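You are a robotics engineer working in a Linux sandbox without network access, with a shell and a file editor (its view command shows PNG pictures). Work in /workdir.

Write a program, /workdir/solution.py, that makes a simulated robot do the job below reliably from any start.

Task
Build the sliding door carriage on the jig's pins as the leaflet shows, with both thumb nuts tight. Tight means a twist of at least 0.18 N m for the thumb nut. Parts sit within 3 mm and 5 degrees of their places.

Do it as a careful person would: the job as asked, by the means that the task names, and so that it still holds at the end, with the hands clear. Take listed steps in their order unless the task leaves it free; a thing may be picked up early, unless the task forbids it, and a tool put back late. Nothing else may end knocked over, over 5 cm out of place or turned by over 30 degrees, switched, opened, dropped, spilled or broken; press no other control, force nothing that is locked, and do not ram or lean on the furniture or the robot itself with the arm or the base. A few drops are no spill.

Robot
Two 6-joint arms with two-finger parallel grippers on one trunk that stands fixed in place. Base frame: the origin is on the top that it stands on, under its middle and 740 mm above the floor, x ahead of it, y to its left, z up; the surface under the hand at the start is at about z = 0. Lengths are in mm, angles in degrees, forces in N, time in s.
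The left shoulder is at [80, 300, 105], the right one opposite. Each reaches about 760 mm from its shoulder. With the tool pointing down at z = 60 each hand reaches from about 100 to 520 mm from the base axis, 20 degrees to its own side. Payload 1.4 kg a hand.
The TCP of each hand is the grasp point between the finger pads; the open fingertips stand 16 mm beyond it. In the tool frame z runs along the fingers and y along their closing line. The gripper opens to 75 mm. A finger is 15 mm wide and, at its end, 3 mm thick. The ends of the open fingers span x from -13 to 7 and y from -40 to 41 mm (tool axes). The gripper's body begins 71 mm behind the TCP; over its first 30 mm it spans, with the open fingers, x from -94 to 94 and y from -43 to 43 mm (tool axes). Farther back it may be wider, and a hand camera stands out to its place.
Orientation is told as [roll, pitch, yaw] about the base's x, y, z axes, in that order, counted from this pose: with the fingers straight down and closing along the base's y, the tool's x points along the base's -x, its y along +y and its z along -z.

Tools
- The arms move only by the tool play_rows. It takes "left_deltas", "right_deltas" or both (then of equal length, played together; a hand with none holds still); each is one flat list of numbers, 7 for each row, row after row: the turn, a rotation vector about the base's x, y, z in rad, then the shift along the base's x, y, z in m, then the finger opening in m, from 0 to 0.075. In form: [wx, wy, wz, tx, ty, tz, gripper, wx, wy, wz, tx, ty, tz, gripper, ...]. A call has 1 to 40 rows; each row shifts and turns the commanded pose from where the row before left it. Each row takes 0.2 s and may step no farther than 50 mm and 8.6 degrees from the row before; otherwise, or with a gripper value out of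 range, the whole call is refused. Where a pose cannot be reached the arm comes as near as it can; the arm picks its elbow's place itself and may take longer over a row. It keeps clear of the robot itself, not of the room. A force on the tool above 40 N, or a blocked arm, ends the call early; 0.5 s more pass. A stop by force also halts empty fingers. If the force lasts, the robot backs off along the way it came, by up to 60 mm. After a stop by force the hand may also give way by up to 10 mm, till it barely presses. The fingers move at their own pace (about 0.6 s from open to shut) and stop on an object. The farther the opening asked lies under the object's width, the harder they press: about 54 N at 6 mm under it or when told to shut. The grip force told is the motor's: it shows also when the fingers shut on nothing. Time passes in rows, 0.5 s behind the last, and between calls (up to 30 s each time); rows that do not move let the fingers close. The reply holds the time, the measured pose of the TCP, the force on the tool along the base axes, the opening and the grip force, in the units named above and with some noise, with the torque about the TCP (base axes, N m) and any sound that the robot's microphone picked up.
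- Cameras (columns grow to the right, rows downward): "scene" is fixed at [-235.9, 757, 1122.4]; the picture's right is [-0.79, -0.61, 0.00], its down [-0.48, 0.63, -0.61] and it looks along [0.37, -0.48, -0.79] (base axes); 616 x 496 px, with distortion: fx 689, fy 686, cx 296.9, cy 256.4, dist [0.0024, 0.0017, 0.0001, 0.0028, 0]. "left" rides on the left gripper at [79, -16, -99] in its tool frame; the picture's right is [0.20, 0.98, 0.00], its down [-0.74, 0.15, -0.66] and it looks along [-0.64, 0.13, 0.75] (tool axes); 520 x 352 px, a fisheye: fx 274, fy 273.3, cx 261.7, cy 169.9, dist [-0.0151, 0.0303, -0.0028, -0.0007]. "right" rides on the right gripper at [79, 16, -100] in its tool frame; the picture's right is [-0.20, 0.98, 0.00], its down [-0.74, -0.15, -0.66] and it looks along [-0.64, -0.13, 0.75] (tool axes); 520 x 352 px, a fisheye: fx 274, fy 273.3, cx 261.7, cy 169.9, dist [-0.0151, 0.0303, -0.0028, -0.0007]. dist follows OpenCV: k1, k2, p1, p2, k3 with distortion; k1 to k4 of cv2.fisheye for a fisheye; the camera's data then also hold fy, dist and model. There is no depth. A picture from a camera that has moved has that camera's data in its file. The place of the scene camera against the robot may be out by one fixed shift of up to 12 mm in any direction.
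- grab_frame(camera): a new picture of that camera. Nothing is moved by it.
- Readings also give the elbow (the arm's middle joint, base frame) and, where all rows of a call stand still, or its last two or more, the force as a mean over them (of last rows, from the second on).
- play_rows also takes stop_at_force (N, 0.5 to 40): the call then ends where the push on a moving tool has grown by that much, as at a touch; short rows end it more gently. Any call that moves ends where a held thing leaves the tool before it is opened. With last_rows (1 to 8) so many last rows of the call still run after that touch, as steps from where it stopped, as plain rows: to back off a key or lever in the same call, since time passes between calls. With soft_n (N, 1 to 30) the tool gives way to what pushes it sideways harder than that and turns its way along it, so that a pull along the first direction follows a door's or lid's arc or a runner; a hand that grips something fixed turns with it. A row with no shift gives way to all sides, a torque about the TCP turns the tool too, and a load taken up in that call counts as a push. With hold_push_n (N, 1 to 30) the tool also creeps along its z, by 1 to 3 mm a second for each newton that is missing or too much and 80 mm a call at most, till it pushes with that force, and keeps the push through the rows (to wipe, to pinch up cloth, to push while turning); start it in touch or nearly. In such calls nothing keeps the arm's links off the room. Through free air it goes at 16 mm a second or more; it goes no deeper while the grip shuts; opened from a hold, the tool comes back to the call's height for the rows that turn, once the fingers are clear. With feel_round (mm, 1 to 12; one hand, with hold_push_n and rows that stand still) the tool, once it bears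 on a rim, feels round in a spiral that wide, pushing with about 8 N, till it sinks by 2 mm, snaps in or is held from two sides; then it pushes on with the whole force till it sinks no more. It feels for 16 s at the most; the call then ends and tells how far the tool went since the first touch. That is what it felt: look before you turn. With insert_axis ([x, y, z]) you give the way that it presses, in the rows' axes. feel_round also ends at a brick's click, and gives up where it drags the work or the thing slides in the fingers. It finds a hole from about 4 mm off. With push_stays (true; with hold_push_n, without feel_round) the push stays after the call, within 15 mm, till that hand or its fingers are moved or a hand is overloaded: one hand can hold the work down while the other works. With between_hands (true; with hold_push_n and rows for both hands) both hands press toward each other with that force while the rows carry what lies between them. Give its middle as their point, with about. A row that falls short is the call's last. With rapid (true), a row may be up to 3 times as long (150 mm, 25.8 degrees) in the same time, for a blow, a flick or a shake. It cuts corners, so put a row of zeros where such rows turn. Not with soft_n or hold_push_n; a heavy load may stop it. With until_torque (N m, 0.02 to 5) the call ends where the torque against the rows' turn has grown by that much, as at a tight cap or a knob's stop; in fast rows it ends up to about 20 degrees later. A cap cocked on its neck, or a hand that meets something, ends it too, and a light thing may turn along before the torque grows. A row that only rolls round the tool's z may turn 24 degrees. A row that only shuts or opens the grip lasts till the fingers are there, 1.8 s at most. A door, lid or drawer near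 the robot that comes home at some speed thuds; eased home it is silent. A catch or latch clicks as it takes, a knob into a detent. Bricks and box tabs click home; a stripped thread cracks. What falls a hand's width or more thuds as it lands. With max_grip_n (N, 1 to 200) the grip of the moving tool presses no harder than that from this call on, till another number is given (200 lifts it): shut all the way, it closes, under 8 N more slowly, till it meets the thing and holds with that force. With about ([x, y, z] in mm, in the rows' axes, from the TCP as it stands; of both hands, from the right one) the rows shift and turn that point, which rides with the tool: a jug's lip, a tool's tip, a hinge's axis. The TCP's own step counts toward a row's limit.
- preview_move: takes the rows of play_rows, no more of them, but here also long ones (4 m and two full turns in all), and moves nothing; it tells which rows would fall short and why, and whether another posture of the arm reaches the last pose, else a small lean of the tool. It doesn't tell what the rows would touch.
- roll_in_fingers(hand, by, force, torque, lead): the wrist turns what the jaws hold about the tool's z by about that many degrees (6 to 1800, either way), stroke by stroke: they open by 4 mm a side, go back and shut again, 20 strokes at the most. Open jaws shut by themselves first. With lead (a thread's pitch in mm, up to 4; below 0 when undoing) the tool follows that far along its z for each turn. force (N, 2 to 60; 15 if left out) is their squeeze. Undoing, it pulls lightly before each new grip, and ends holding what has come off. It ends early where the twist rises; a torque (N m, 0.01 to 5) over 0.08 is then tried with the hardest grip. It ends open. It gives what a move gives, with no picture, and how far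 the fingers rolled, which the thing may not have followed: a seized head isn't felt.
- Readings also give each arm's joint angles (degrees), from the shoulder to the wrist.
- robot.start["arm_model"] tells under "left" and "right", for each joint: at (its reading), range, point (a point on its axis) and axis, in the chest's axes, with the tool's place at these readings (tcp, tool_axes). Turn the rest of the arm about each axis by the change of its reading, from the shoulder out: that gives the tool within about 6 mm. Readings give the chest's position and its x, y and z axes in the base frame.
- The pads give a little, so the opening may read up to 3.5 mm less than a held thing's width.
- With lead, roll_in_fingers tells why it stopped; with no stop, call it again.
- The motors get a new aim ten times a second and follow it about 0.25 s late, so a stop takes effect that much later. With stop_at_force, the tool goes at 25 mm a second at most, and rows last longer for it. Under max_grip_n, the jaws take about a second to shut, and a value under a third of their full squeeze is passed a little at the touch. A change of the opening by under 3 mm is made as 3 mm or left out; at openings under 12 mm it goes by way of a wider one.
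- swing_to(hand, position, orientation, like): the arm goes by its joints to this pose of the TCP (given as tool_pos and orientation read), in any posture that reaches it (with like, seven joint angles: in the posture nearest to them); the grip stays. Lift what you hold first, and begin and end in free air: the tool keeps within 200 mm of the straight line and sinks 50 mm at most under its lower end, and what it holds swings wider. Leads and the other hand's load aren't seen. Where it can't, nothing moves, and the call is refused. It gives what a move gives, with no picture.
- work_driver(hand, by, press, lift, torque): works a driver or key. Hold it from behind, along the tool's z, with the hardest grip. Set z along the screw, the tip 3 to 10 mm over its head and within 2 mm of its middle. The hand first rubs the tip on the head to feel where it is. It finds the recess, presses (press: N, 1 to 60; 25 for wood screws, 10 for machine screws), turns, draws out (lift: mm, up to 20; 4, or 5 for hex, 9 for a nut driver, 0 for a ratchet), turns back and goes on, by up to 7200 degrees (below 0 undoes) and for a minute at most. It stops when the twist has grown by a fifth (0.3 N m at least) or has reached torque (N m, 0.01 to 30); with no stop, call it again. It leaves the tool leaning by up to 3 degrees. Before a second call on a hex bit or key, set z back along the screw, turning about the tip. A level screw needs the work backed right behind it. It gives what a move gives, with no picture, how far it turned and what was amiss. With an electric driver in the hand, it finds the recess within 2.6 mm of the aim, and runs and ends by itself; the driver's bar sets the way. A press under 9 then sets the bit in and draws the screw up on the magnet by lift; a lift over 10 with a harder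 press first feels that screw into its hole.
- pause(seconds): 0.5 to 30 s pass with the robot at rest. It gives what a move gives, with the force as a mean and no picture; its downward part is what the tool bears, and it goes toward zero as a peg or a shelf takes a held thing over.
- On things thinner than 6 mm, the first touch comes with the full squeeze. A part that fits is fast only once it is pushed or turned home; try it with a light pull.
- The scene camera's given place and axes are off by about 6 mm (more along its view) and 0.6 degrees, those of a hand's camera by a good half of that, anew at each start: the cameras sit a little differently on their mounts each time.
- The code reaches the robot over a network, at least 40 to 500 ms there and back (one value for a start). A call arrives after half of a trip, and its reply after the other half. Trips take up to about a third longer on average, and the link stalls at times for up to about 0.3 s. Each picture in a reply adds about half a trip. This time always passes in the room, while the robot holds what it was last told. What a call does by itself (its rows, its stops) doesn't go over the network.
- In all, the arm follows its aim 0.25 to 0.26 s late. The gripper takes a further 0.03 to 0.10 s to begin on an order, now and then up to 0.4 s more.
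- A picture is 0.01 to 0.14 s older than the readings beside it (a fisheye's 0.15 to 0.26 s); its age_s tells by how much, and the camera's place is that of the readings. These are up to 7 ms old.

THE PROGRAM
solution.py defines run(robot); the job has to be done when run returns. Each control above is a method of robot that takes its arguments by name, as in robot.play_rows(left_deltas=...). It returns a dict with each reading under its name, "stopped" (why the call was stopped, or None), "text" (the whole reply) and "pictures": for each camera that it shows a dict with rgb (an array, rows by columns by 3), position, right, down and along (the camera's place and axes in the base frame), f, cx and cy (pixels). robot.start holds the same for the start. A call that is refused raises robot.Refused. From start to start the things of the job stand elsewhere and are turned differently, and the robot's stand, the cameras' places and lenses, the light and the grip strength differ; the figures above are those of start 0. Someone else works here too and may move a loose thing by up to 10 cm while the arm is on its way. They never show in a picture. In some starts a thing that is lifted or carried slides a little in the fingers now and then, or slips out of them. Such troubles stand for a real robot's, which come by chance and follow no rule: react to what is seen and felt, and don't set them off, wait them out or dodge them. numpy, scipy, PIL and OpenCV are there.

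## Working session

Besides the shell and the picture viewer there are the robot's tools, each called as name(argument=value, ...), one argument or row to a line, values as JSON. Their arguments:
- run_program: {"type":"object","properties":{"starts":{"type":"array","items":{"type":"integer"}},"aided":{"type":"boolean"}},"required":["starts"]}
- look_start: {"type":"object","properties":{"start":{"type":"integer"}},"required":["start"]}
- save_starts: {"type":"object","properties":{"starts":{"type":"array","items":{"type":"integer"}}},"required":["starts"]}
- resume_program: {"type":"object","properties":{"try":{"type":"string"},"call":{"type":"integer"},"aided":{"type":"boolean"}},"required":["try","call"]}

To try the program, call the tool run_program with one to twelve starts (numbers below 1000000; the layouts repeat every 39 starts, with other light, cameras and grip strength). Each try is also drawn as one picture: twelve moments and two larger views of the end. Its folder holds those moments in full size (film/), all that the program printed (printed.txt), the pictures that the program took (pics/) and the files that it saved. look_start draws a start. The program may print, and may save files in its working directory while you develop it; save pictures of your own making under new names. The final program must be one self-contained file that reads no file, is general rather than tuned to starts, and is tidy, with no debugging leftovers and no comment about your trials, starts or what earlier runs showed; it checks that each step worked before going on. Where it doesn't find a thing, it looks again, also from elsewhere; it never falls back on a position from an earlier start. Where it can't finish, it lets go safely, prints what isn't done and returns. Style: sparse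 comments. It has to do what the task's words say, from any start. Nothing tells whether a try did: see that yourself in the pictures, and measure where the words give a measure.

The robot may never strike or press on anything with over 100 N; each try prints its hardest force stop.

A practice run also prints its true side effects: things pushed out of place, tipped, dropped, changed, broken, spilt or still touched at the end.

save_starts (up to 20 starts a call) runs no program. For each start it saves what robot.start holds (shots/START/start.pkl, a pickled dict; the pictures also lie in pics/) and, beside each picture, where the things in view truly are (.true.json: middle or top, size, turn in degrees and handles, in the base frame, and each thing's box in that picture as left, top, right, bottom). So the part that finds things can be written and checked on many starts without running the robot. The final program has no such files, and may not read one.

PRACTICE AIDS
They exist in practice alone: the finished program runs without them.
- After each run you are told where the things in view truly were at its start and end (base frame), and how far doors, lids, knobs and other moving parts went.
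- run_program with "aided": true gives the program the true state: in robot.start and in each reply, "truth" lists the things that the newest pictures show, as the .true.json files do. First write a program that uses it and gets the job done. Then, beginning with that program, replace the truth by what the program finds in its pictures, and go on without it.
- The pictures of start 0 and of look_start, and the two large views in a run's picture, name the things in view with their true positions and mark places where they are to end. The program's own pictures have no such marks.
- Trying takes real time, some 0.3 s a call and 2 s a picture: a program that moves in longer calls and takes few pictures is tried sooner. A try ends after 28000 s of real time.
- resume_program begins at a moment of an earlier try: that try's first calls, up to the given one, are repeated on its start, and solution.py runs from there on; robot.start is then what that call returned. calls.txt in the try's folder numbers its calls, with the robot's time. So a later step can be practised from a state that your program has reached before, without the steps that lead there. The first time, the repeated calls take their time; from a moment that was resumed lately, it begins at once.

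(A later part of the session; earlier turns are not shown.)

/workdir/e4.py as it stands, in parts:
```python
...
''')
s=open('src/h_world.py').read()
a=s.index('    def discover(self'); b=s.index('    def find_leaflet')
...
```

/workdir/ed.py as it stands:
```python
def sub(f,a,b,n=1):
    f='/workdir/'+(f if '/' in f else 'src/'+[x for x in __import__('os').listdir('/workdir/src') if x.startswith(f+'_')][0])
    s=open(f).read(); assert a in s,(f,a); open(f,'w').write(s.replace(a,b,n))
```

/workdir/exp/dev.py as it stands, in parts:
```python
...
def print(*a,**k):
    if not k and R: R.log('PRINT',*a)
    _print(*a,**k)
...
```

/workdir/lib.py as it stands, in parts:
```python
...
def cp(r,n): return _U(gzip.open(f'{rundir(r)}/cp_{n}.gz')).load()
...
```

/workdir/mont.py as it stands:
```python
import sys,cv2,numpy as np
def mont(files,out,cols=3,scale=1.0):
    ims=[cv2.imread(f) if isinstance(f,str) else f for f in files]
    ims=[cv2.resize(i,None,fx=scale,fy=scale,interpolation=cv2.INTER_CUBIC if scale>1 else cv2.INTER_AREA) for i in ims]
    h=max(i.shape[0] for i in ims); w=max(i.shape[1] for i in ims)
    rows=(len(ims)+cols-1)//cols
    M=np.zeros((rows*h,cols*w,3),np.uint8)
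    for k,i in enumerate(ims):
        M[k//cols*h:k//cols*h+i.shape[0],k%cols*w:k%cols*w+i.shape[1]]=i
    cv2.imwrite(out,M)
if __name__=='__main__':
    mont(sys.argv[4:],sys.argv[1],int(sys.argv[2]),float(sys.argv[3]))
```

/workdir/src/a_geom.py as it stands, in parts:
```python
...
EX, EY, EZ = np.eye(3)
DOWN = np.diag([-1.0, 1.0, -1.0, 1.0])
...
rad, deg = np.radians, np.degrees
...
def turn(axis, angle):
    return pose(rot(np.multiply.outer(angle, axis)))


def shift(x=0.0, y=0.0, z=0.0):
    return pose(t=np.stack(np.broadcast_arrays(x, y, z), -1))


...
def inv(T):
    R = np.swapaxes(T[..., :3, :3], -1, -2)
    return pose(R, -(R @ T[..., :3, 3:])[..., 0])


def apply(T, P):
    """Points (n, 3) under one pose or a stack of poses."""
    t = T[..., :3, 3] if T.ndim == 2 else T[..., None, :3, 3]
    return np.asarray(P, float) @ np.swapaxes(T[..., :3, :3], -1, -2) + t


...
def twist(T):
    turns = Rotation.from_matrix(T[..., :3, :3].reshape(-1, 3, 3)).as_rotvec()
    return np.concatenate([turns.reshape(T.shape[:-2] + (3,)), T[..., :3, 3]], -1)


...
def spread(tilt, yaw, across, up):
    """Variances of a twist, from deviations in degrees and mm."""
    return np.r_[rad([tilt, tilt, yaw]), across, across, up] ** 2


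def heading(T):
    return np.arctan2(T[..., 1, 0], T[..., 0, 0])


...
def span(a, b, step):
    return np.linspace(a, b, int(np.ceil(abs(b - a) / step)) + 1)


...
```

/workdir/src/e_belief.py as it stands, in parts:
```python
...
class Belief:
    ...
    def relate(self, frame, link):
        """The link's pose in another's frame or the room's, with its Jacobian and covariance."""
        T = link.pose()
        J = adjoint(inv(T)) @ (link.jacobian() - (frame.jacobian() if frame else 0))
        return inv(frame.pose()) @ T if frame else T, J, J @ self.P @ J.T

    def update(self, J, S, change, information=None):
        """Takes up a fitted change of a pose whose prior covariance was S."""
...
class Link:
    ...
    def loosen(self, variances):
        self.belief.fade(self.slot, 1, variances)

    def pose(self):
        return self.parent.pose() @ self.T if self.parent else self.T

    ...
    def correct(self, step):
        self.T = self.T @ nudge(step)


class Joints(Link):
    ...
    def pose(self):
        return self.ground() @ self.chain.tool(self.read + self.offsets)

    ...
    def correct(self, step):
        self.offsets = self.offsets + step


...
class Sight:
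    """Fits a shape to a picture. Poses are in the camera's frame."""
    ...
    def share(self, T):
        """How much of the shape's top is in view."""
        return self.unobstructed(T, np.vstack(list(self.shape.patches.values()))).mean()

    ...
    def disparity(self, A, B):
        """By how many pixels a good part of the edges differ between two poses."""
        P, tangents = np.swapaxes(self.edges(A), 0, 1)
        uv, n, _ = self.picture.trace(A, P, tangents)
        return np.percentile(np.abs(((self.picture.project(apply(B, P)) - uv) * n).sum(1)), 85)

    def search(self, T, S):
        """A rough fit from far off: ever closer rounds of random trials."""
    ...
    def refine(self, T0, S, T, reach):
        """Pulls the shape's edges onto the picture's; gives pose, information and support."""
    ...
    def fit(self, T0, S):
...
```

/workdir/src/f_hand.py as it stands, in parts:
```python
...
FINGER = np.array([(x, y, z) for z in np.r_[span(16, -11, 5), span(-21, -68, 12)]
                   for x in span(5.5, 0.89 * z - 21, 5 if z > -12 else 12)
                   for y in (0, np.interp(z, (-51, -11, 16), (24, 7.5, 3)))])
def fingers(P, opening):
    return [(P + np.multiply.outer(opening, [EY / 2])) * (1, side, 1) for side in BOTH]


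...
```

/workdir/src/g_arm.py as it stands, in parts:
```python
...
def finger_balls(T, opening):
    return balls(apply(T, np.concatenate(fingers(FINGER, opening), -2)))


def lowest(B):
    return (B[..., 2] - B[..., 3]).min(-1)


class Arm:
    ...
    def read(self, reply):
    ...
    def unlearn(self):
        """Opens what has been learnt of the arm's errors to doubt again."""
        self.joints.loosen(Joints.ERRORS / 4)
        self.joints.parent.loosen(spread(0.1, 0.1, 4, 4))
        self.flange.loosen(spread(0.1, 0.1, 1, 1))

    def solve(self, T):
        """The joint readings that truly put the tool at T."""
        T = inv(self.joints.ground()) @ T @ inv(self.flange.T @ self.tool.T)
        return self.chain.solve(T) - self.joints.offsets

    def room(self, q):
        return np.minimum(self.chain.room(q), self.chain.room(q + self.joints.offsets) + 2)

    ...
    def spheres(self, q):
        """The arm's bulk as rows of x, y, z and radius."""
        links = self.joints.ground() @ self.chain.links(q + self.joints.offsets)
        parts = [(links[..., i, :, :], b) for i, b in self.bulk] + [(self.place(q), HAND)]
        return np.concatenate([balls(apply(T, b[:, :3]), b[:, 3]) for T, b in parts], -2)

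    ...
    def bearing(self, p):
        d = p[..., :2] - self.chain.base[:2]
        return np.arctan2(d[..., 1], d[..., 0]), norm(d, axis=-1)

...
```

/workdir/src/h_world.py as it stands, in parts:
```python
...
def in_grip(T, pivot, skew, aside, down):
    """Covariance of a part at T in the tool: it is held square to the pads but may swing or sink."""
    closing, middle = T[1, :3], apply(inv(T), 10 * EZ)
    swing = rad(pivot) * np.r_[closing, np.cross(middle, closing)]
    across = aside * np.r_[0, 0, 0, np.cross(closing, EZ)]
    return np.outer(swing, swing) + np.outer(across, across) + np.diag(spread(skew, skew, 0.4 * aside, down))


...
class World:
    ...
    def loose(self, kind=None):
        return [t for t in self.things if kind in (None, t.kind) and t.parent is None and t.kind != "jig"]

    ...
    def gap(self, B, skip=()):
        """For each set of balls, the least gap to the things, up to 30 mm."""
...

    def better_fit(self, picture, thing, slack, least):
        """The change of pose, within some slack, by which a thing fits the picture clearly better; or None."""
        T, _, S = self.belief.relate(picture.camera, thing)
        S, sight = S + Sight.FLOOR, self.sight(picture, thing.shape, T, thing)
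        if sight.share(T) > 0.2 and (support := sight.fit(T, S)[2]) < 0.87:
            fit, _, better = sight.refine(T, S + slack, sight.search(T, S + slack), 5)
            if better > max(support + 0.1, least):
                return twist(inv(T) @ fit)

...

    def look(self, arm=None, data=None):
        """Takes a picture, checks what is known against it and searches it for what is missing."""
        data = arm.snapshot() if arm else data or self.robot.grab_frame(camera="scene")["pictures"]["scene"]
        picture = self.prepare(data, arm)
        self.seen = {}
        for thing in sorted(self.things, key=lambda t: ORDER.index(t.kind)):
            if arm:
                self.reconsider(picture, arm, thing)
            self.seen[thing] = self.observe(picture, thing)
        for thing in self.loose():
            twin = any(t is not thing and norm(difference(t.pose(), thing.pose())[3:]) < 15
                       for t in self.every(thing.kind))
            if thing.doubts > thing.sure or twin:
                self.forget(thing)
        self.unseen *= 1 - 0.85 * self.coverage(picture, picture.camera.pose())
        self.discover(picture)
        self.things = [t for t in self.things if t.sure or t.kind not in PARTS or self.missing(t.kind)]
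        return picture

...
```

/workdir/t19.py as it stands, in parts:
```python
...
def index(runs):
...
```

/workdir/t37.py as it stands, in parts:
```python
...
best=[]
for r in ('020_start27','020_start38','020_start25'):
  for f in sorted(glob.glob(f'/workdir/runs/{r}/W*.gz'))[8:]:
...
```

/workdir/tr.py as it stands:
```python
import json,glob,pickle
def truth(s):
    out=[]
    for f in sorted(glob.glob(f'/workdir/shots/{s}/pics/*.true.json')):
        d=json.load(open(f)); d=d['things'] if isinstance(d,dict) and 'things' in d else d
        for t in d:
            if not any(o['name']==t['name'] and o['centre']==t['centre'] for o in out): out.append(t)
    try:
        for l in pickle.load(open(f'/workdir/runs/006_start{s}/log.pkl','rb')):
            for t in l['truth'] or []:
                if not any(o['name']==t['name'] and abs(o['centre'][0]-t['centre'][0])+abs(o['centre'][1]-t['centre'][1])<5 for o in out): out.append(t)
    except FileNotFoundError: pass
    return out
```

```bash
cd /workdir && export OMP_NUM_THREADS=1 OPENBLAS_NUM_THREADS=1; python3 - <<'E'
from ed import sub
s=open('src/h_world.py').read()
a=s.index('    def better_fit'); b=s.index('    def look(')
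s=s[:a]+'''    def better_fit(self, picture, thing, slack, sticky=True):
        """The change of pose, within some slack, by which a thing fits the picture clearly better; or None."""
        T, _, S = self.belief.relate(picture.camera, thing)
        S, sight = S + Sight.FLOOR, self.sight(picture, thing.shape, T, thing)
        near, _, support = sight.fit(T, S)
        if 0 < support < 0.87:
            far, _, better = sight.refine(T, S + slack, sight.search(T, S + slack), 5)
            if better > support + 0.1 and (not sticky or better > 0.7 and sight.disparity(near, far) > 2):
                return twist(inv(T) @ far)

    def reconsider(self, picture, arm, thing):
        """Allows for a held part having slid, or for the jig or the frame having been misjudged."""
        if thing.kind == "jig":
            if (change := self.better_fit(picture, thing, np.diag(spread(1.5, 1.5, 4, 4)))) is not None:
                arm.unlearn()
                _, J, S = self.belief.relate(picture.camera, thing)
                self.belief.update(J, S + Sight.FLOOR, change)
        elif (held := thing is arm.held) or thing.kind == "frame":
            slack = in_grip(thing.T, 7, 0.7, 0.8, 4.5) if held else np.diag(spread(1, 1.5, 2.5, 2.5))
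            if (change := self.better_fit(picture, thing, slack, not held)) is not None:
                thing.loosen(slack)
                thing.correct(change)

'''+s[b:]
s=s.replace('''        near, _, support = sight.fit(T, S)
        if 0 < support < 0.87:
''','''        if sight.share(T) < 0.2:
            return None
        near, _, support = sight.fit(T, S)
        if support < 0.87:
''')
open('src/h_world.py','w').write(s)
E
cat > t41.py <<'E'
from lib import *
w=cp('020_start38',101)
for t in w.things:
    if t.parent is None or t.kind in('rests','leaflet'): print(t.kind,t.pose()[:3,3].round(),round(deg(heading(t.pose()))),t.sure,end='; ')
print()
for arm,p in ((w.arms[1],np.array([761,-47,14.9])),(w.arms[0],np.array([702,125,18.8]))):
  swing,out=arm.bearing(p); print(arm.name,out)
  for opening in (0,40,75):
    for tilt in (45,50,55,60,65,70,75):
        row=[]
        for roll in (-110,-90,-65,-40,0,40,65,90,110):
            R=turn(EZ,swing)@turn(EY,-rad(tilt))@turn(EZ,rad(roll))@DOWN
            tips=apply(R,np.vstack(fingers(FINGER[FINGER[:,2]>15],opening))); low=tips[tips[:,2]<tips[:,2].min()+1].mean(0)
            rs=span(-120,40,2); T=shift(*(p-low+np.outer(rs,[np.cos(swing),np.sin(swing),0])).T)@R
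            ok=arm.room(arm.solve(T))>1.5
            if not ok.any(): row.append('     -     '); continue
            k=np.flatnonzero(ok)[-1]; q=arm.solve(T[k]); B=np.vstack([arm.spheres(q)[3:],finger_balls(T[k],opening)])
            row.append('%4d %3d %3d'%(rs[k],lowest(B),w.gap(B,w.loose('wheel')+w.loose('bush'))))
        if opening!=40 and (arm.name=='right' and tilt>=55 or arm.name=='left' and tilt<=55 and opening==75): print(opening,tilt,'|'.join(row))
E
python3 t41.py
```

```text
leaflet [ 450. -268.    4.] -177 True; jig [370. -78.   0.] -180 True; rests [370. -78.   0.] -180 True; bar [191. 181.   1.] -11 True; wiper [ 512. -189.    0.] -133 True; nut [ 203. -228.   -0.] 0 True; nut [ 564. -106.   -0.] 0 True; bush [211. -37.  -0.] 0 True; bush [702. 128.  -0.] 0 True; wheel [329.  89.   0.] 0 True; wheel [761. -45.  -0.] 0 True; block [ 106. -120.    0.] 45 True; buffer [ 22. -90.   0.] 178 True; 
right 745.1381616854688
0 55  -12  14  15| -22  14   9| -36  14  12| -48  10  12| -54  -5 -21| -48  10  13| -36  14   8| -22  14   8| -12  14   8
0 60    0   7  17|  -8  14  13| -20  14  12| -30  -1   1| -36 -18 -11| -30  -1  11| -20  14  11|  -8  14  11|   0   7   3
0 65   10  -2  15|   4  12  13|  -6  11   1| -14 -12 -17| -18 -30   7| -14 -12  13|  -6  11  14|   4  12   9|  10  -2   0
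0 70   18 -11  11|  12   3  11|   4   1  -8|   0 -24 -29|  -4 -42  14|   0 -24  13|   6   1  12|  12   3   4|  18 -11   0
0 75   22 -21   1|  18  -5   6|  14  -9 -15|  10 -35 -17|   8 -54  14|  10 -35   9|  14  -9   8|  20  -5  -3|  22 -21 -10
75 55  -38  14   8| -48  14  11| -60  14  22| -64  14  24| -54  -5 -21| -64  14  21| -60  14  17| -48  14  11| -38  14  11
75 60  -22  14  11| -30  14   6| -40  14  13| -44  14  13| -36 -18 -11| -44  14  13| -40  14   9| -30  14   6| -22  14   6
75 65   -8   7  13| -14  14  10| -24  14  12| -26   9   5| -18 -30   5| -26   9  11| -24  14  10| -14  14   8|  -8   7   5
75 70    4   0  12|  -2  14  11|  -8  14  15| -10  -1 -10|  -4 -42   9| -10  -1  12|  -8  14  12|  -2  14   9|   4   0   0
75 75   14  -7   8|  10  12   8|   6  14  13|   4 -12 -22|   8 -54  11|   4 -12  10|   6  14   9|  10  12   4|  14  -7  -2
left 665.1783820900977
75 45   12  18  30|   0  18  30| -14  18  30| -20  18  30|  -6  18  30| -20  18  30| -14  18  30|   0  18  30|  14  18  30
75 50   32  18  30|  20  18  30|   8  18  30|   4  18  30|  16  10  30|   4  18  30|   8  18  30|  22  18  30|  32  18  30
75 55   40  18  30|  40  18  30|  28  18  30|  26  18  30|  36  -2  25|  26  18  30|  30  18  30|  40  18  30|  40  18  30
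```

```bash
cd /workdir && ls && wc -l src/*.py && cat build.sh && ls runs | tail -12
```

```text
__pycache__
a.txt
b.txt
build.sh
d0.pkl
d1.pkl
d2.pkl
e1.py
e2.py
e3.py
e4.py
e5.py
ed.py
ex3.py
exlib.py
exp
idx.pkl
jigs.pkl
lg.sh
lib.py
mont.py
mount4.pkl
o1.txt
o2.txt
o3.txt
old
pics
runs
shots
smp_bush.pkl
smp_nut.pkl
smp_wheel.pkl
solution.py
src
start0
stats.pkl
t1.py
t10.py
t11.py
t12.py
t13.py
t14.py
t15.py
t16.py
t17.py
t18.py
t19.py
t2.py
t20.py
t21.py
t22.py
t23.py
t24.py
t25.py
t26.py
t27.py
t28.py
t29.py
t3.py
t30.py
t31.py
t32.py
t33.py
t34.py
t35.py
t36.py
t37.py
t38.py
t39.py
t4.py
t40.py
t41.py
t5.py
t6.py
t7.py
t8.py
t9.py
tools.py
tr.py
v
z.py
  140 src/a_geom.py
  159 src/b_shapes.py
   70 src/c_chain.py
  184 src/d_picture.py
  211 src/e_belief.py
   53 src/f_hand.py
  196 src/g_arm.py
  394 src/h_world.py
  150 src/i_motion.py
  171 src/j_plan.py
  314 src/k_job.py
 2042 total
#!/bin/bash
# build.sh [extra files...] -> solution.py
cd /workdir; cat src/[a-y]_*.py "$@" > solution.py; python3 -m py_compile solution.py && wc -l solution.py
023_start26
023_start28
023_start29
023_start30
024_start26
024_start31
024_start32
024_start33
024_start34
024_start35
024_start36
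024_start41
```

```bash
cd /workdir && cat src/k_job.py
```

```text
# ---------------------------------------------------------------- the job

# The leaflet's steps: the frame's place on the jig, then the other parts' places on the frame.
STEPS = {
    "frame": [(0, -11.2, 18)],
    "bush": [(s * STUD, 0, 8) for s in BOTH],
    "wheel": [(s * STUD, 0, 10.5) for s in BOTH],
    "block": [(0, 0, 8)],
    "wiper": [(-TAB, 0, 8)],
    "buffer": [(TAB, 0, 8)],
    "bar": [(0, 0, 27)],
    "nut": [(s * STUD, 0, THREAD_START) for s in BOTH],
}
TIGHT = 0.33
PATIENCE = 4000


class Job(Planner):
    def __init__(self, robot):
        super().__init__(robot)
        self.undone = [f"fitting the {kind}" for kind in STEPS] + ["tightening the nuts"]

    def build(self):
        self.persist(self.survey)
        for kind in STEPS:
            self.step(kind)
            self.undone.pop(0)
        for side in (1, -1, 1):
            self.persist(self.tighten, side)
        self.undone.pop(0)

    def withdraw(self):
        for arm in self.arms:
            with suppress(Trouble, self.robot.Refused):
                self.park(arm)

    def persist(self, action, *arguments):
        """Tries an action until it goes through, with the hands freed after each mishap."""
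        for _ in range(8):
            if max(arm.clock for arm in self.arms) > PATIENCE:
                break
            try:
                return action(*arguments)
            except (Trouble, self.robot.Refused) as trouble:
                print(f"Mishap while {self.undone[0]}: {trouble}")
            for arm in self.arms:
                with suppress(Trouble, self.robot.Refused):
                    self.free(arm)
        raise Trouble("too many mishaps")

    def open_seats(self, kind):
        parent = self.every("jig" if kind == "frame" else "frame")[0]
        return [Seat(parent, shift(*p)) for p in STEPS[kind]
                if not any(t.parent is parent and norm(t.T[:3, 3] - p) < 20 for t in self.every(kind))]

    def step(self, kind):
        for _ in range(8):
            if not self.open_seats(kind):
                return
            self.persist(self.fit, kind)
        raise Trouble(f"the {kind} does not get to its place")

    def fit(self, kind):
        if seats := self.open_seats(kind):
            choice = self.take(kind, seats)
            self.put(choice.arm, choice.seat)

    # ------------------------------------------------------------ picking up

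    def take(self, kind, seats):
        """Picks up a part for one of the seats, after two looks at it from close by."""
        last = None
        self.search([kind], 12)
        for _ in range(8):
            for thing in self.loose(kind):
                if len(thing.failures) > 1 + 3 * thing.sure:
                    self.dismiss(thing)
            if not self.loose(kind) and not self.search([kind], 20):
                self.decoys.clear()
            choice = next(iter(self.choices(kind, seats)), None)
            if not choice:
                for thing in self.loose(kind):
                    self.dismiss(thing)
                raise Trouble("it is not found within reach")
            arm, thing = choice.arm, choice.thing
            before = thing.pose()
            T = before @ choice.grasp
            close = last == (arm, thing) and norm(difference(arm.pose(), T)[3:5]) < 25
            top = apply(before, thing.shape.skin)[:, 2].max()
            try:
                self.travel(arm, arm.place(self.ladder(arm, T, top + 8 if close else max(top + 20, 55))[-1]),
                            choice.opening)
                picture = self.look(arm)
                if thing in self.things and self.seen[thing] is None and not close:
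                    thing.failures.append((arm, choice.grasp))
                    continue
                last = (arm, thing) if self.confirm(picture, thing) else None
                if last and close and norm(twist(inv(before) @ thing.pose()) * [0, 0, 30, 1, 1, 1]) < 4:
                    self.seize(choice)
                    return choice
            except Trouble:
                thing.failures.append((arm, choice.grasp))
                raise
        self.forget(thing)
        raise Trouble("it does not come into plain view")

    def confirm(self, picture, thing):
        """Whether the picture agrees that the part lies where and as it is thought to."""
        if thing not in self.things:
            return False
        if self.seen[thing] is None:
            return True
        kind, T = thing.kind, inv(picture.camera.pose()) @ thing.pose()
        if self.seen[thing]:
            _, best = (self.any_way(picture, kind, thing.pose(), thing) if thing.fallen
                       else self.either_way(picture, kind, T, thing))
            if upright(kind, inv(T) @ best) > 0.9 and ((inv(T) @ best)[0, 0] > 0.5 or kind in ROUND + ("bar",)):
                return True
            if thing.fallen:
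                self.forget(thing)
                self.plant_fallen(kind, picture, best)
                return False
        self.forget(thing)
        self.discover(picture)
        return False

    def seize(self, choice):
        arm, thing = choice.arm, choice.thing
        T = thing.pose() @ choice.grasp
        if not arm.descend(T, 0.8):
            thing.loosen(lying(thing.kind, 4))
            raise Trouble("something is under the fingers")
        arm.grip(max(choice.width - 8, 0))
        if not -4 < arm.width - choice.width < 2:
            thing.loosen(lying(thing.kind, 4))
            raise Trouble("the grip missed")
        held = nudge(twist(inv(arm.pose()) @ T) * [0, 1, 0, 1, 0, 1]) @ inv(choice.grasp)
        thing.reset(arm.tool, held, in_grip(held, 1.3, 0.7, 0.6, 0.6))
        arm.held, arm.held_width = thing, arm.width
        self.rise(arm)
        self.check_load(arm)

    def check_load(self, arm):
        """Looks at the held part and at what lies around it."""
        thing = arm.held
        if not arm.holds():
            raise Trouble("it has slipped out")
        thing.loosen(in_grip(thing.T, 0.4, 0.1, 0.05, 0.15))
        picture = self.look(arm)
        if not self.seen[thing]:
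            thing.loosen(in_grip(thing.T, 15, 2, 2, 6))
            if not self.observe(picture, thing):
                raise Trouble("it is not in the hand as it should be")

    # ------------------------------------------------------------ setting down

    def put(self, arm, seat):
        thing = arm.held
        meet, free = HEIGHTS[thing.kind] if seat.parent else (0, 15)
        turns = symmetries(thing.kind)
        cost, opening = self.rate(arm, shift(z=3) @ where(seat) @ turns @ inv(thing.T), arm.width + 1, free - 3, [thing])
        best = cost.argmin()
        if np.isinf(cost[best]):
            raise Trouble("it cannot be set down as it is held")
        seat = Seat(seat.parent, seat.T @ turns[best])

        def target(height):
            return shift(z=height) @ where(seat) @ inv(thing.T)

        self.travel(arm, arm.place(self.ladder(arm, target(free), lowest(arm.hand(arm.solve(target(free)))) + 10)[-1]))
        if seat.parent:
            self.check_load(arm)
            arm.descend(target(meet + 6), 1.0)
            self.check_load(arm)
            self.insert(arm, target, meet)
        height = self.press_home(arm, target)
        arm.grip(opening[best])
        arm.held, thing.failures, thing.fallen = None, [], False
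        high = max(height - 2.5, 0)
        thing.reset(seat.parent, seat.T, spread(1 + high, 0 if thing.kind in ROUND else 2.5, 1.0, 0.7 + high)
                    if seat.parent else lying(thing.kind, 2))
        self.rise(arm, 70)
        if seat.parent:
            self.check_seat(arm, thing, seat.T[2, 3], meet > 10 and not high)
        elif seat.T[2, 2] < 0.99:
            self.lose(thing)

    def insert(self, arm, target, meet):
        """Gets the held part started on its peg."""
        def started():
            return difference(target(0), arm.pose())[5] < meet - 2.5

        for _ in range(4):
            arm.descend(target(meet + 2), 0.35)
            arm.move(arm.toward(target(meet - 5), 3))
            for radius in (1.5, 2.5, 3.5):
                if not started():
                    arm.wiggle(radius)
            if started():
                return
            self.check_load(arm)
            arm.move(shift(z=[4, 8, 12]) @ arm.aim)
            self.check_load(arm)
        raise Trouble("it does not go onto its peg")

    def press_home(self, arm, target):
        """Lowers the held part until it bears on its seat; gives how high it seems to stand there."""
        def height():
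            return difference(target(0), arm.pose())[5]

        def stuck():
            return before - height() < 0.25 * step

        radii = [4, 3.5, 3, 2]
        for _ in range(15):
            before = height()
            step = np.clip(0.7 * before, 3, 12)
            arm.move(arm.toward(shift(z=-step) @ between(arm.pose(), target(before), 0.5), 5))
            while stuck() and height() > 2 and radii:
                arm.wiggle(radii.pop())
            if stuck() or height() < -4:
                break
        reached = height()
        arm.move([shift(z=3) @ arm.aim])
        return reached

    def check_seat(self, arm, thing, height, felt=False):
        """Looks whether a part sits as it should; if not, it counts as loose again."""
        self.look(arm)
        for yaw in (0.7, -1.4):
            T = shift(*arm.pose()[:3, 3]) @ turn(EZ, yaw) @ pose(arm.pose()[:3, :3])
            if not self.seen[thing] and np.isfinite(arm.strain(T, 0)):
                self.travel(arm, T)
                self.look(arm)
        if self.seen[thing] or felt:
            if thing.T[2, 3] < height + 2.5 and lean(thing.T) < rad(4):
                return
        thing.reset(None, thing.pose(), spread(4, 4, 3, 3))
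        thing.fallen, self.fallen[thing.kind] = True, thing.pose()[:2, 3]
        raise Trouble("it does not sit in its place")

    def free(self, arm):
        """Empties the hand, setting down what it holds, and lifts it clear."""
        if arm.holds():
            with suppress(Trouble, self.robot.Refused):
                self.rise(arm)
                spots, cost = self.spots(arm.held.kind, [arm.held])
                T = spots[:, None] @ symmetries(arm.held.kind) @ inv(arm.held.T)
                cost += arm.strain(T, 30).min(1) + norm(spots[:, :2, 3] - arm.pose()[:2, 3], axis=1) / 300
                self.put(arm, Seat(None, spots[cost.argmin()]))
        if arm.holds():
            with suppress(Trouble):
                ground = shift(z=-lowest(arm.hand(arm.joints.read))) @ arm.pose()
                self.press_home(arm, lambda height: shift(z=height) @ ground)
        if arm.width - arm.opening > 2:
            arm.grip(min(arm.width + 10, 75))
        if arm.held:
            arm.held.reset(None, arm.held.pose(), np.zeros(6))
            self.lose(arm.held)
            arm.held = None
        self.rise(arm)

    # ------------------------------------------------------------ tightening

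    def tighten(self, side):
        """Screws a nut down stroke by stroke, until it stands on the bar and resists the twist."""
        self.step("nut")
        nut = max(self.every("nut"), key=lambda t: side * t.T[0, 3])
        arm, stroke = self.strokes(nut)
        turned = turn(EZ, heading(nut.T))[:3, :3]

        def tool(T, lift):
            return shift(*nut.pose()[:3, 3] + lift * EZ) @ pose(nut.parent.pose()[:3, :3] @ turned) @ T

        def aims(poses):
            return shift(*(arm.aim - arm.reading)[:3, 3] / 2) @ arm.chain.tool(arm.solve(poses))

        self.travel(arm, tool(stroke[0], 22), 37.0)
        self.check_seat(arm, nut, THREAD_START)
        for _ in range(int(70 / NOTCH / len(stroke)) + 2):
            arm.descend(tool(stroke[0], 0), 0.8)
            arm.grip(20.0)
            if not -4 < arm.width - 28 < 2:
                nut.loosen(spread(2, 0, 1, 4))
                raise Trouble("the grip missed the nut")
            path = aims(tool(stroke, -3))
            size = 1 if nut.T[2, 3] < THREAD_END + 1.5 else len(path)
            for done in range(size, len(path) + 1, size):
                arm.move([*path[done - size:done], path[done - 1]])
                if firm := arm.torque[2] > TIGHT:
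                    break
            arm.grip(37.0)
            nut.T[2, 3] = max(nut.T[2, 3] - PITCH * done * NOTCH / (2 * np.pi), THREAD_END)
            nut.loosen(spread(0.1, 0, 0.1, 1))
            if firm:
                self.rise(arm, 75)
                self.look(arm)
                if nut.T[2, 3] > THREAD_END + 2.5:
                    raise Trouble("the nut is fast before it is down")
                return
            self.look(arm)
            arm.move(aims(tool(stroke[np.r_[len(stroke) - 1:-1:-1, 0]], 4)))
        raise Trouble("the nut does not get tight")


def run(robot):
    job = Job(robot)
    try:
        job.build()
    except Trouble as trouble:
        print(f"Stopped ({trouble}). Not done: {', '.join(job.undone)}.")
    job.withdraw()
```

```bash
cd /workdir && cat src/j_plan.py src/i_motion.py
```

```text
# ---------------------------------------------------------------- choosing grasps

# Closing direction (0 is along y), middle, width, fingertip height and dislike, in the part's frame.
GRIPS = {
    "frame": [(0, 0, 0, 52, 2.5, 0), (0, 0, 0, 15.6, 10, 1), (90, 0, 0, 9, 10, 3)],
    "bush": [(0, 0, 0, 14, 6.5, 0)],
    "wheel": [(0, 0, 0, 44, 2, 0)],
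    "block": [(90, 0, 0, 26, 7, 0), (0, 0, -9, 54, 3, 0.3)],
    "wiper": [(0, 0.5, 0, 34, 7, 0), (0, 4, 0, 34, 8, 0.2), (90, -6.5, 0, 31, 6, 0.5), (0, -17, 0, 40, 4, 3)],
    "buffer": [(0, 1.5, 0, 34, 6, 0), (90, 8.5, 0, 35, 4, 0.5)],
    "bar": [(0, 0, 0, 7.6, 7, 0), (90, 0, 0, 36, 7, 0.5)],
    "nut": [(0, 0, 0, 28, 3, 0)],
}
TILTS = rad([-33, -24, -12, 0, 8, 16, 23, 29, 35, 40, 45])
FINGER_GAPS = np.array([[8.0], [5], [3], [2]])
# How high above its seat a part first meets its peg, and where it is free of all around it.
HEIGHTS = {"frame": (14, 24), "bush": (36, 43), "wheel": (16, 40), "block": (12, 25), "wiper": (12, 25),
           "buffer": (12, 25), "bar": (17, 25), "nut": (6, 14)}

THREAD_START, THREAD_END, PITCH = 38.0, 31.0, 1.25
NOTCH = 0.12


def upright(kind, T):
    """The cosine of a part's tilt; some parts are the same either way up."""
    return abs(T[2, 2]) if kind in TWO_FACED else T[2, 2]


def symmetries(kind):
    return turn(EZ, span(0, 2 * np.pi, 0.27 if kind in ROUND else np.pi if kind == "bar" else 7)[1:])


def grasps(kind):
    """Tool poses in the part's frame, with their widths and costs."""
    flips = [0] if kind in ROUND + ("bar",) else [0, 180]
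    rows = [(flat(x, y, rad(angle + flip), tip + 6 * abs(np.sin(tilt))) @ turn(EY, -tilt) @ DOWN @ shift(1, 0, -16),
             width, dislike + (tilt / 0.5) ** 2 * (8 if kind == "nut" else 1 + (tilt < 0)))
            for angle, x, y, width, tip, dislike in GRIPS[kind] for flip in flips for tilt in TILTS]
    G, widths, costs = (np.array(column) for column in zip(*rows))
    return G, widths, costs + 3 * (SHAPES[kind].distance(finger_balls(shift(z=-1) @ G, widths + 2)[..., :3]).min(1) < 0)


def round_grasps(kind):
    """Tool poses all round the middle of a part, with their widths."""
    shape, rows = SHAPES[kind], []
    for angle, x, y, width, tip, _ in GRIPS[kind]:
        for flip, tilt, depth in grid([0, 180], span(-180, 170, 10), [4, 1]):
            G = flat(x, y, rad(angle + flip), (tip + shape.height) / 2) @ turn(EY, rad(tilt)) @ DOWN @ shift(1, 0, depth - 16)
            if shape.distance(finger_balls(G, width)[:, :3]).min() > -1:
                rows += [(S @ G, width) for S in symmetries(kind)]
    return [np.array(column) for column in zip(*rows)]


def mistrust(arm, thing, G):
    """A cost for grasps that are like those that have failed."""
    return sum(1.5 * ramp(norm(twist(inv(failed) @ G) * [30, 30, 30, 1, 1, 1], axis=-1), 30, 0)
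               for a, failed in thing.failures if a is arm)


Choice = namedtuple("Choice", "cost arm thing grasp width opening seat")
Seat = namedtuple("Seat", "parent T")


def where(seat):
    return seat.parent.pose() @ seat.T if seat.parent else seat.T


class Planner(Motion):
    def rate(self, arm, T, widths, rise, skip=()):
        """The cost of having the tool at each pose around a part, and the best opening there."""
        cost, opening = arm.strain(T, rise), np.zeros(T.shape[:-2])
        ok = np.isfinite(cost)
        if ok.any():
            T, q = T[ok], arm.solve(T[ok])
            trials = np.minimum(np.broadcast_to(widths, ok.shape)[ok] + 2 * FINGER_GAPS, 75)
            gaps = np.minimum([self.gap(finger_balls(shift(z=3) @ T, o), skip) for o in trials], FINGER_GAPS)
            opening[ok] = trials[gaps.argmax(0), np.arange(len(T))]
            spheres = arm.spheres(q)[:, 3:]
            bulk = np.min([self.gap(spheres, skip), lowest(spheres), self.self_gap(arm, q, False, opening[ok])], 0)
            tips = finger_balls(T, opening[ok])
            free = (self.gap(tips, skip) > 0.7) & (lowest(tips) > 0) & (gaps.max(0) > 1) & (bulk > 3)
            cost[ok] += np.where(free, 2 * ramp(gaps.max(0), 5, 1) ** 2 + 1.5 * ramp(bulk, 20, 3) ** 2
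                                 + 6 * T[:, 2, 1] ** 2, np.inf)
        return cost, opening

    def screened(self, arm, T, thing):
        """From which tool poses the jig hides a thing from the hand's camera."""
        jig = self.every("jig")[0]
        eyes = (inv(jig.pose()) @ T @ arm.camera.T)[..., :3, 3]
        P = np.broadcast_to(apply(inv(jig.pose()) @ thing.pose(), thing.shape.centre), eyes.shape)
        return jig.shape.hides(P.reshape(-1, 3), eyes.reshape(-1, 3)).reshape(T.shape[:-2])

    def choices(self, kind, seats):
        """Ways to take a loose part to one of the seats, or to a better place on the table; best first."""
        (G, widths, costs), turns = grasps(kind), symmetries(kind)
        things = self.loose(kind)
        turned, picks, choices = turns[:, None] @ G, [], []
        for arm in self.arms:
            for thing in things:
                cost, opening = self.rate(arm, thing.pose() @ turned, widths, 12)
                cost += 0.15 * norm(arm.solve(thing.pose() @ turned) - arm.joints.read, axis=-1) ** 0.5
                cost += 0.6 * self.screened(arm, thing.pose() @ turned, thing) + 1.5 * (not thing.sure)
                picks.append((arm, thing, cost + costs + mistrust(arm, thing, turned), opening))
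        placing = {arm: np.array([self.rate(arm, where(seat) @ turned, widths, HEIGHTS[kind][1], things)[0].min(0)
                                  for seat in seats]) for arm in self.arms}

        def offer(targets, costs_there):
            for arm, thing, cost, opening in picks:
                there = costs_there[arm]
                for g in np.flatnonzero(np.isfinite(cost.min(0) + there.min(0))):
                    s, k = cost[:, g].argmin(), there[:, g].argmin()
                    choices.append(Choice(cost[s, g] + there[k, g], arm, thing, turned[s, g],
                                          widths[g], opening[s, g], targets[k]))

        offer(seats, placing)
        if things and min([c.cost for c in choices], default=np.inf) > 2:
            spots, cramp = self.spots(kind, things if len(things) == 1 else [])
            reach = {arm: arm.strain(spots[:, None, None] @ turned, 30).min(1) for arm in self.arms}
            onward = np.min([(reach[arm] + costs + placing[arm].min(0)).min(1) for arm in self.arms], 0)
            extra = 1 + cramp + np.minimum(onward, 12)
            offer([Seat(None, T) for T in spots], {arm: reach[arm] + extra[:, None] for arm in self.arms})
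        choices += [c for thing in things if thing.pose()[2, 2] < 0.75 for c in self.rightings(thing)]
        return sorted(choices, key=lambda c: c.cost - 10 * (c.thing.fallen and c.thing.sure))

    def rightings(self, thing):
        """Ways to take a part that has tipped over, and to set it down so that it falls back toward its foot."""
        G, widths = round_grasps(thing.kind)
        level = np.abs((thing.pose() @ G)[:, 2, 1]) < 0.3
        G, widths = G[level], widths[level]
        spots = self.spots(thing.kind, most=12)[0][:, :2, 3]
        yaws, tilts = turn(EZ, span(0, 2 * np.pi, 0.5)[1:]), turn(EY, -rad([-32, -22, 0, 22, 32, 40]))
        P = (shift(*spots.T, 20)[:, None] @ yaws).reshape(-1, 1, 4, 4) @ tilts @ DOWN
        for arm in self.arms:
            cost, opening = self.rate(arm, thing.pose() @ G, widths, 12)
            cost += mistrust(arm, thing, G)
            there = self.rate(arm, P, 30, 15)[0] if np.isfinite(cost).any() else np.zeros(P.shape[:2])
            for g, k in grid(np.flatnonzero(np.isfinite(cost)), np.flatnonzero(np.isfinite(there.min(0)))):
                T = P[there[:, k].argmin(), k] @ inv(G[g])
                left, now = np.arccos(np.clip([upright(thing.kind, T), upright(thing.kind, thing.pose())], -1, 1))
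                if left < now + 0.2:
                    seat = Seat(None, shift(z=-apply(T, thing.shape.skin)[:, 2].min()) @ T)
                    yield Choice(cost[g] + there[:, k].min() + 2 + 12 * max(left - (now - rad(80)).clip(0.2), 0) ** 2,
                                 arm, thing, G[g], widths[g], opening[g], seat)

    def strokes(self, nut):
        """The arm and the tool poses, clockwise in the nut's frame, of the longest stroke that turns it."""
        G, widths, costs = grasps("nut")
        T = turn(EZ, -span(0, 4 * np.pi, NOTCH))[:, None] @ shift(z=5) @ G
        options = []
        for arm in self.arms:
            free = np.all([np.isfinite(self.rate(arm, shift(z=z) @ nut.pose() @ T, widths, 15, [nut])[0])
                           for z in (0, THREAD_END - nut.T[2, 3])], 0)
            for g, column in enumerate(free.T):
                ends = np.flatnonzero(np.diff(np.r_[False, column, False])).reshape(-1, 2)
                options += [((b - a) / (1 + 0.3 * costs[g]) * (1.2 - 0.2 * (arm in self.parked)), arm, T[a + 1:b - 1, g])
                            for a, b in ends if b - a > 6]
        if not options:
            raise Trouble("no arm can turn it")
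        return max(options, key=lambda o: o[0])[1:]

    def spots(self, kind, skip=(), most=None):
        """Free places on the table where a part can be set down to be gripped anew, and how cramped they are."""
        yaws = [0.0] if kind in ROUND else span(0, np.pi * (1 if kind == "bar" else 2), 0.53)[1:]
        T = flat(*grid(span(150, 490, 28), span(-480, 480, 28), yaws).T)
        out = np.min([arm.bearing(T[:, :3, 3])[1] for arm in self.arms], 0)
        T = T[(out > 215) & (out < 460)]
        B = balls(apply(T, thin(SHAPES[kind].skin, 40)), 8)
        gaps = np.minimum(self.gap(B, skip), apart(B, POLE) - 60)
        order = np.argsort((np.abs(T[:, 1, 3]) + 150) * rng.random(len(T)) / ramp(gaps, 8, 30).clip(1e-4) ** 2)
        order = order[:most or (70 if kind in ROUND else 300)]
        return T[order], 3 * ramp(gaps[order], 30, 8) ** 2 + 100 * (gaps[order] < 8)
# ---------------------------------------------------------------- getting about

CRUISE = 80.0
TUCKED = [(200, 145, 0, 0), (170, 145, 0, 90), (170, 145, 0, -90), (280, 260, 45, 0)]
VANTAGES = [(170, 145, 0, 0), (340, 160, 15, 0), (450, 150, 30, 0), (430, 100, 8, 0), (560, 105, 35, 0)] + [
    (out, up, tilt, side * yaw) for side in BOTH
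    for out, up, tilt, yaw in ((190, 145, 0, 70), (330, 125, 0, 95), (420, 100, 3, 95), (500, 110, 22, 80))]


def apart(A, B):
    """For each set of balls in A, the least gap to the balls B."""
    gaps = cdist(A[..., :3].reshape(-1, 3), B[:, :3]) - B[:, 3]
    return (gaps.min(1).reshape(A.shape[:-1]) - A[..., 3]).min(-1)


class Motion(World):
    def __init__(self, robot):
        super().__init__(robot)
        self.parked = set()

    def other(self, arm):
        return self.arms[arm is self.arms[0]]

    def self_gap(self, arm, q, whole=True, opening=None):
        """The least gap to the pole, the roots of both arms and, if asked, the whole other arm."""
        spheres, hand, other = arm.spheres(q), arm.hand(q, opening), self.other(arm)
        theirs = np.vstack([other.spheres(other.joints.read), other.hand(other.joints.read)])
        moving = np.concatenate([spheres[:, 3:-len(HAND)], hand], 1)
        gaps = np.minimum([apart(h, s[:10]) for h, s in zip(hand, spheres)],
                          apart(moving, np.vstack([POLE, theirs[:3]])) - 10)
        return np.minimum(gaps, apart(moving, theirs[3:]) - 25) if whole else gaps

    def ladder(self, arm, T, top=CRUISE):
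        """Postures from T straight up to a height, leaning outward where the reach needs it."""
        axis = unit(np.cross(T[:3, 3] - arm.chain.base, EZ))
        rungs, tilts = [arm.solve(T)], rad(span(0, 45, 3))
        while (missing := top - lowest(arm.hand(rungs[-1]))) > 0.5 and len(rungs) < 12:
            T = shift(z=min(missing, 15)) @ T
            q = arm.solve(pose(rot(np.outer(tilts, axis)) @ T[:3, :3], T[:3, 3]))
            first = (arm.room(q) > 1.5).argmax()
            rungs.append(q[first])
            tilts = tilts[first:]
        return np.array(rungs)

    def is_clear(self, arm, postures):
        """Whether the way through these postures is no tighter than is safe, or than its ends."""
        path = densify(postures, 0.04)
        hand = arm.hand(path)
        own = self.self_gap(arm, path)
        things = self.gap(np.concatenate([arm.spheres(path)[:, 3:], hand], 1), [arm.held])
        for gaps, safe in ((things, 18), (own, 12), (lowest(hand), CRUISE - 12), (arm.room(path), 1)):
            ends = np.minimum(gaps[0] + np.arange(len(path)) / 2, gaps[-1] + np.arange(len(path))[::-1] / 2)
            if (gaps < np.minimum(safe, ends - 3)).any():
                return False
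        return things[-1] > 3 and own[-1] > 0 and (own.min() > 55 or arm.allows(path))

    def route(self, arm, down):
        """A clear way from where the arm is to the top of a ladder and down it, or None."""
        near = norm(difference(arm.pose(), arm.place(down[-1]))[3:5]) < 40
        if near and self.is_clear(arm, np.array([arm.joints.read, down[-1]])):
            return down[-1:]
        up = self.ladder(arm, arm.pose())
        swings = [arm.bearing(arm.place(q)[:3, 3])[0] for q in (up[-1], down[0])]
        detours = [[]]
        for tuck in TUCKED:
            a, b = (arm.posture(swing, *tuck) for swing in swings)
            detours += [[a], [b], [a, b]]
        for via in detours:
            if self.is_clear(arm, np.array([up[-1], *via, down[0]])):
                return np.vstack([up[1:], *via, down])

    def travel(self, arm, T, opening=None):
        """Takes the tool to T by way of the cruising height."""
        self.park(self.other(arm))
        self.parked.discard(arm)
        if opening is not None:
            arm.opening = opening
        way = self.route(arm, self.ladder(arm, T)[::-1])
        if way is None:
            raise Trouble(f"no clear way for the {arm.name} arm")
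        arm.glide(way, 0.7 if arm.held else 1.0)

    def rise(self, arm, top=CRUISE):
        rungs = self.ladder(arm, arm.pose(), top)[1:]
        if len(rungs):
            arm.glide(rungs, 0.4)

    def park(self, arm):
        """Draws an arm in and swings it out of the other's way."""
        if arm not in self.parked:
            ways = (self.route(arm, arm.posture(arm.side * rad(swing), *tuck)[None])
                    for swing in (70, 40, 10, -20) for tuck in TUCKED[:2])
            way = next((w for w in ways if w is not None), None)
            if way is not None:
                arm.glide(way)
            self.parked.add(arm)

    def survey(self):
        """Finds the leaflet and the jig, learns the arms' errors from the jig and looks for the parts."""
        self.look(data=self.robot.start["pictures"]["scene"])
        for arm in self.arms:
            arm.opening = 0.0
            arm.glide([arm.posture(arm.bearing(arm.pose()[:3, 3])[0], *TUCKED[0])])
        for arm in [None, *self.arms]:
            if not self.every("leaflet"):
                self.look(arm)
        for arm in self.arms:
            self.park(arm)
        self.look()
        if not self.search(["jig"], 20):
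            raise Trouble("the jig is not to be seen")
        for arm in sorted(self.arms, key=lambda a: a in self.parked):
            self.calibrate(arm)
        self.search(PARTS, 14)

    def calibrate(self, arm):
        for back, up, tilt, yaw in ((70, 140, 12, 0), (20, 115, 15, 50), (20, 115, 15, -50)):
            swing, out = arm.bearing(self.every("jig")[0].pose()[:3, 3])
            q = arm.posture(swing, min(out, 500) - back, up, tilt + 10 * ramp(out, 420, 480), yaw)
            with suppress(Trouble):
                self.travel(arm, arm.place(q))
                self.look(arm)

    def search(self, kinds, most):
        """Looks where the table has been seen least, until all of these kinds are found."""
        if not any(map(self.missing, kinds)):
            return True
        self.look()
        views = [(arm, arm.posture(swing, *vantage)) for arm in self.arms
                 for swing in rad(span(-140, 140, 20)) for vantage in VANTAGES]
        views = [(arm, q) for arm, q in views if arm.room(q) > 2]
        sharp = np.array([self.coverage(arm.lens, arm.place(q) @ arm.camera.T) for arm, q in views])
        while most and any(map(self.missing, kinds)):
            effort = [1 + np.abs(q - arm.joints.read).max() / 4 + 0.5 * (arm in self.parked) for arm, q in views]
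            gain = sharp @ self.unseen / effort
            if gain.max() == 0:
                break
            arm, q = views[best := gain.argmax()]
            with suppress(Trouble):
                if self.gap(arm.spheres(q)) > 25 and self.self_gap(arm, q[None], False) > 10:
                    self.travel(arm, arm.place(q), 0.0)
                    self.look(arm)
                    self.unseen *= 1 - 0.3 * sharp[best]
                    most -= 1
                    if most % 5 == 0:
                        self.look()
            sharp[best] = 0
        return not any(map(self.missing, kinds))
```

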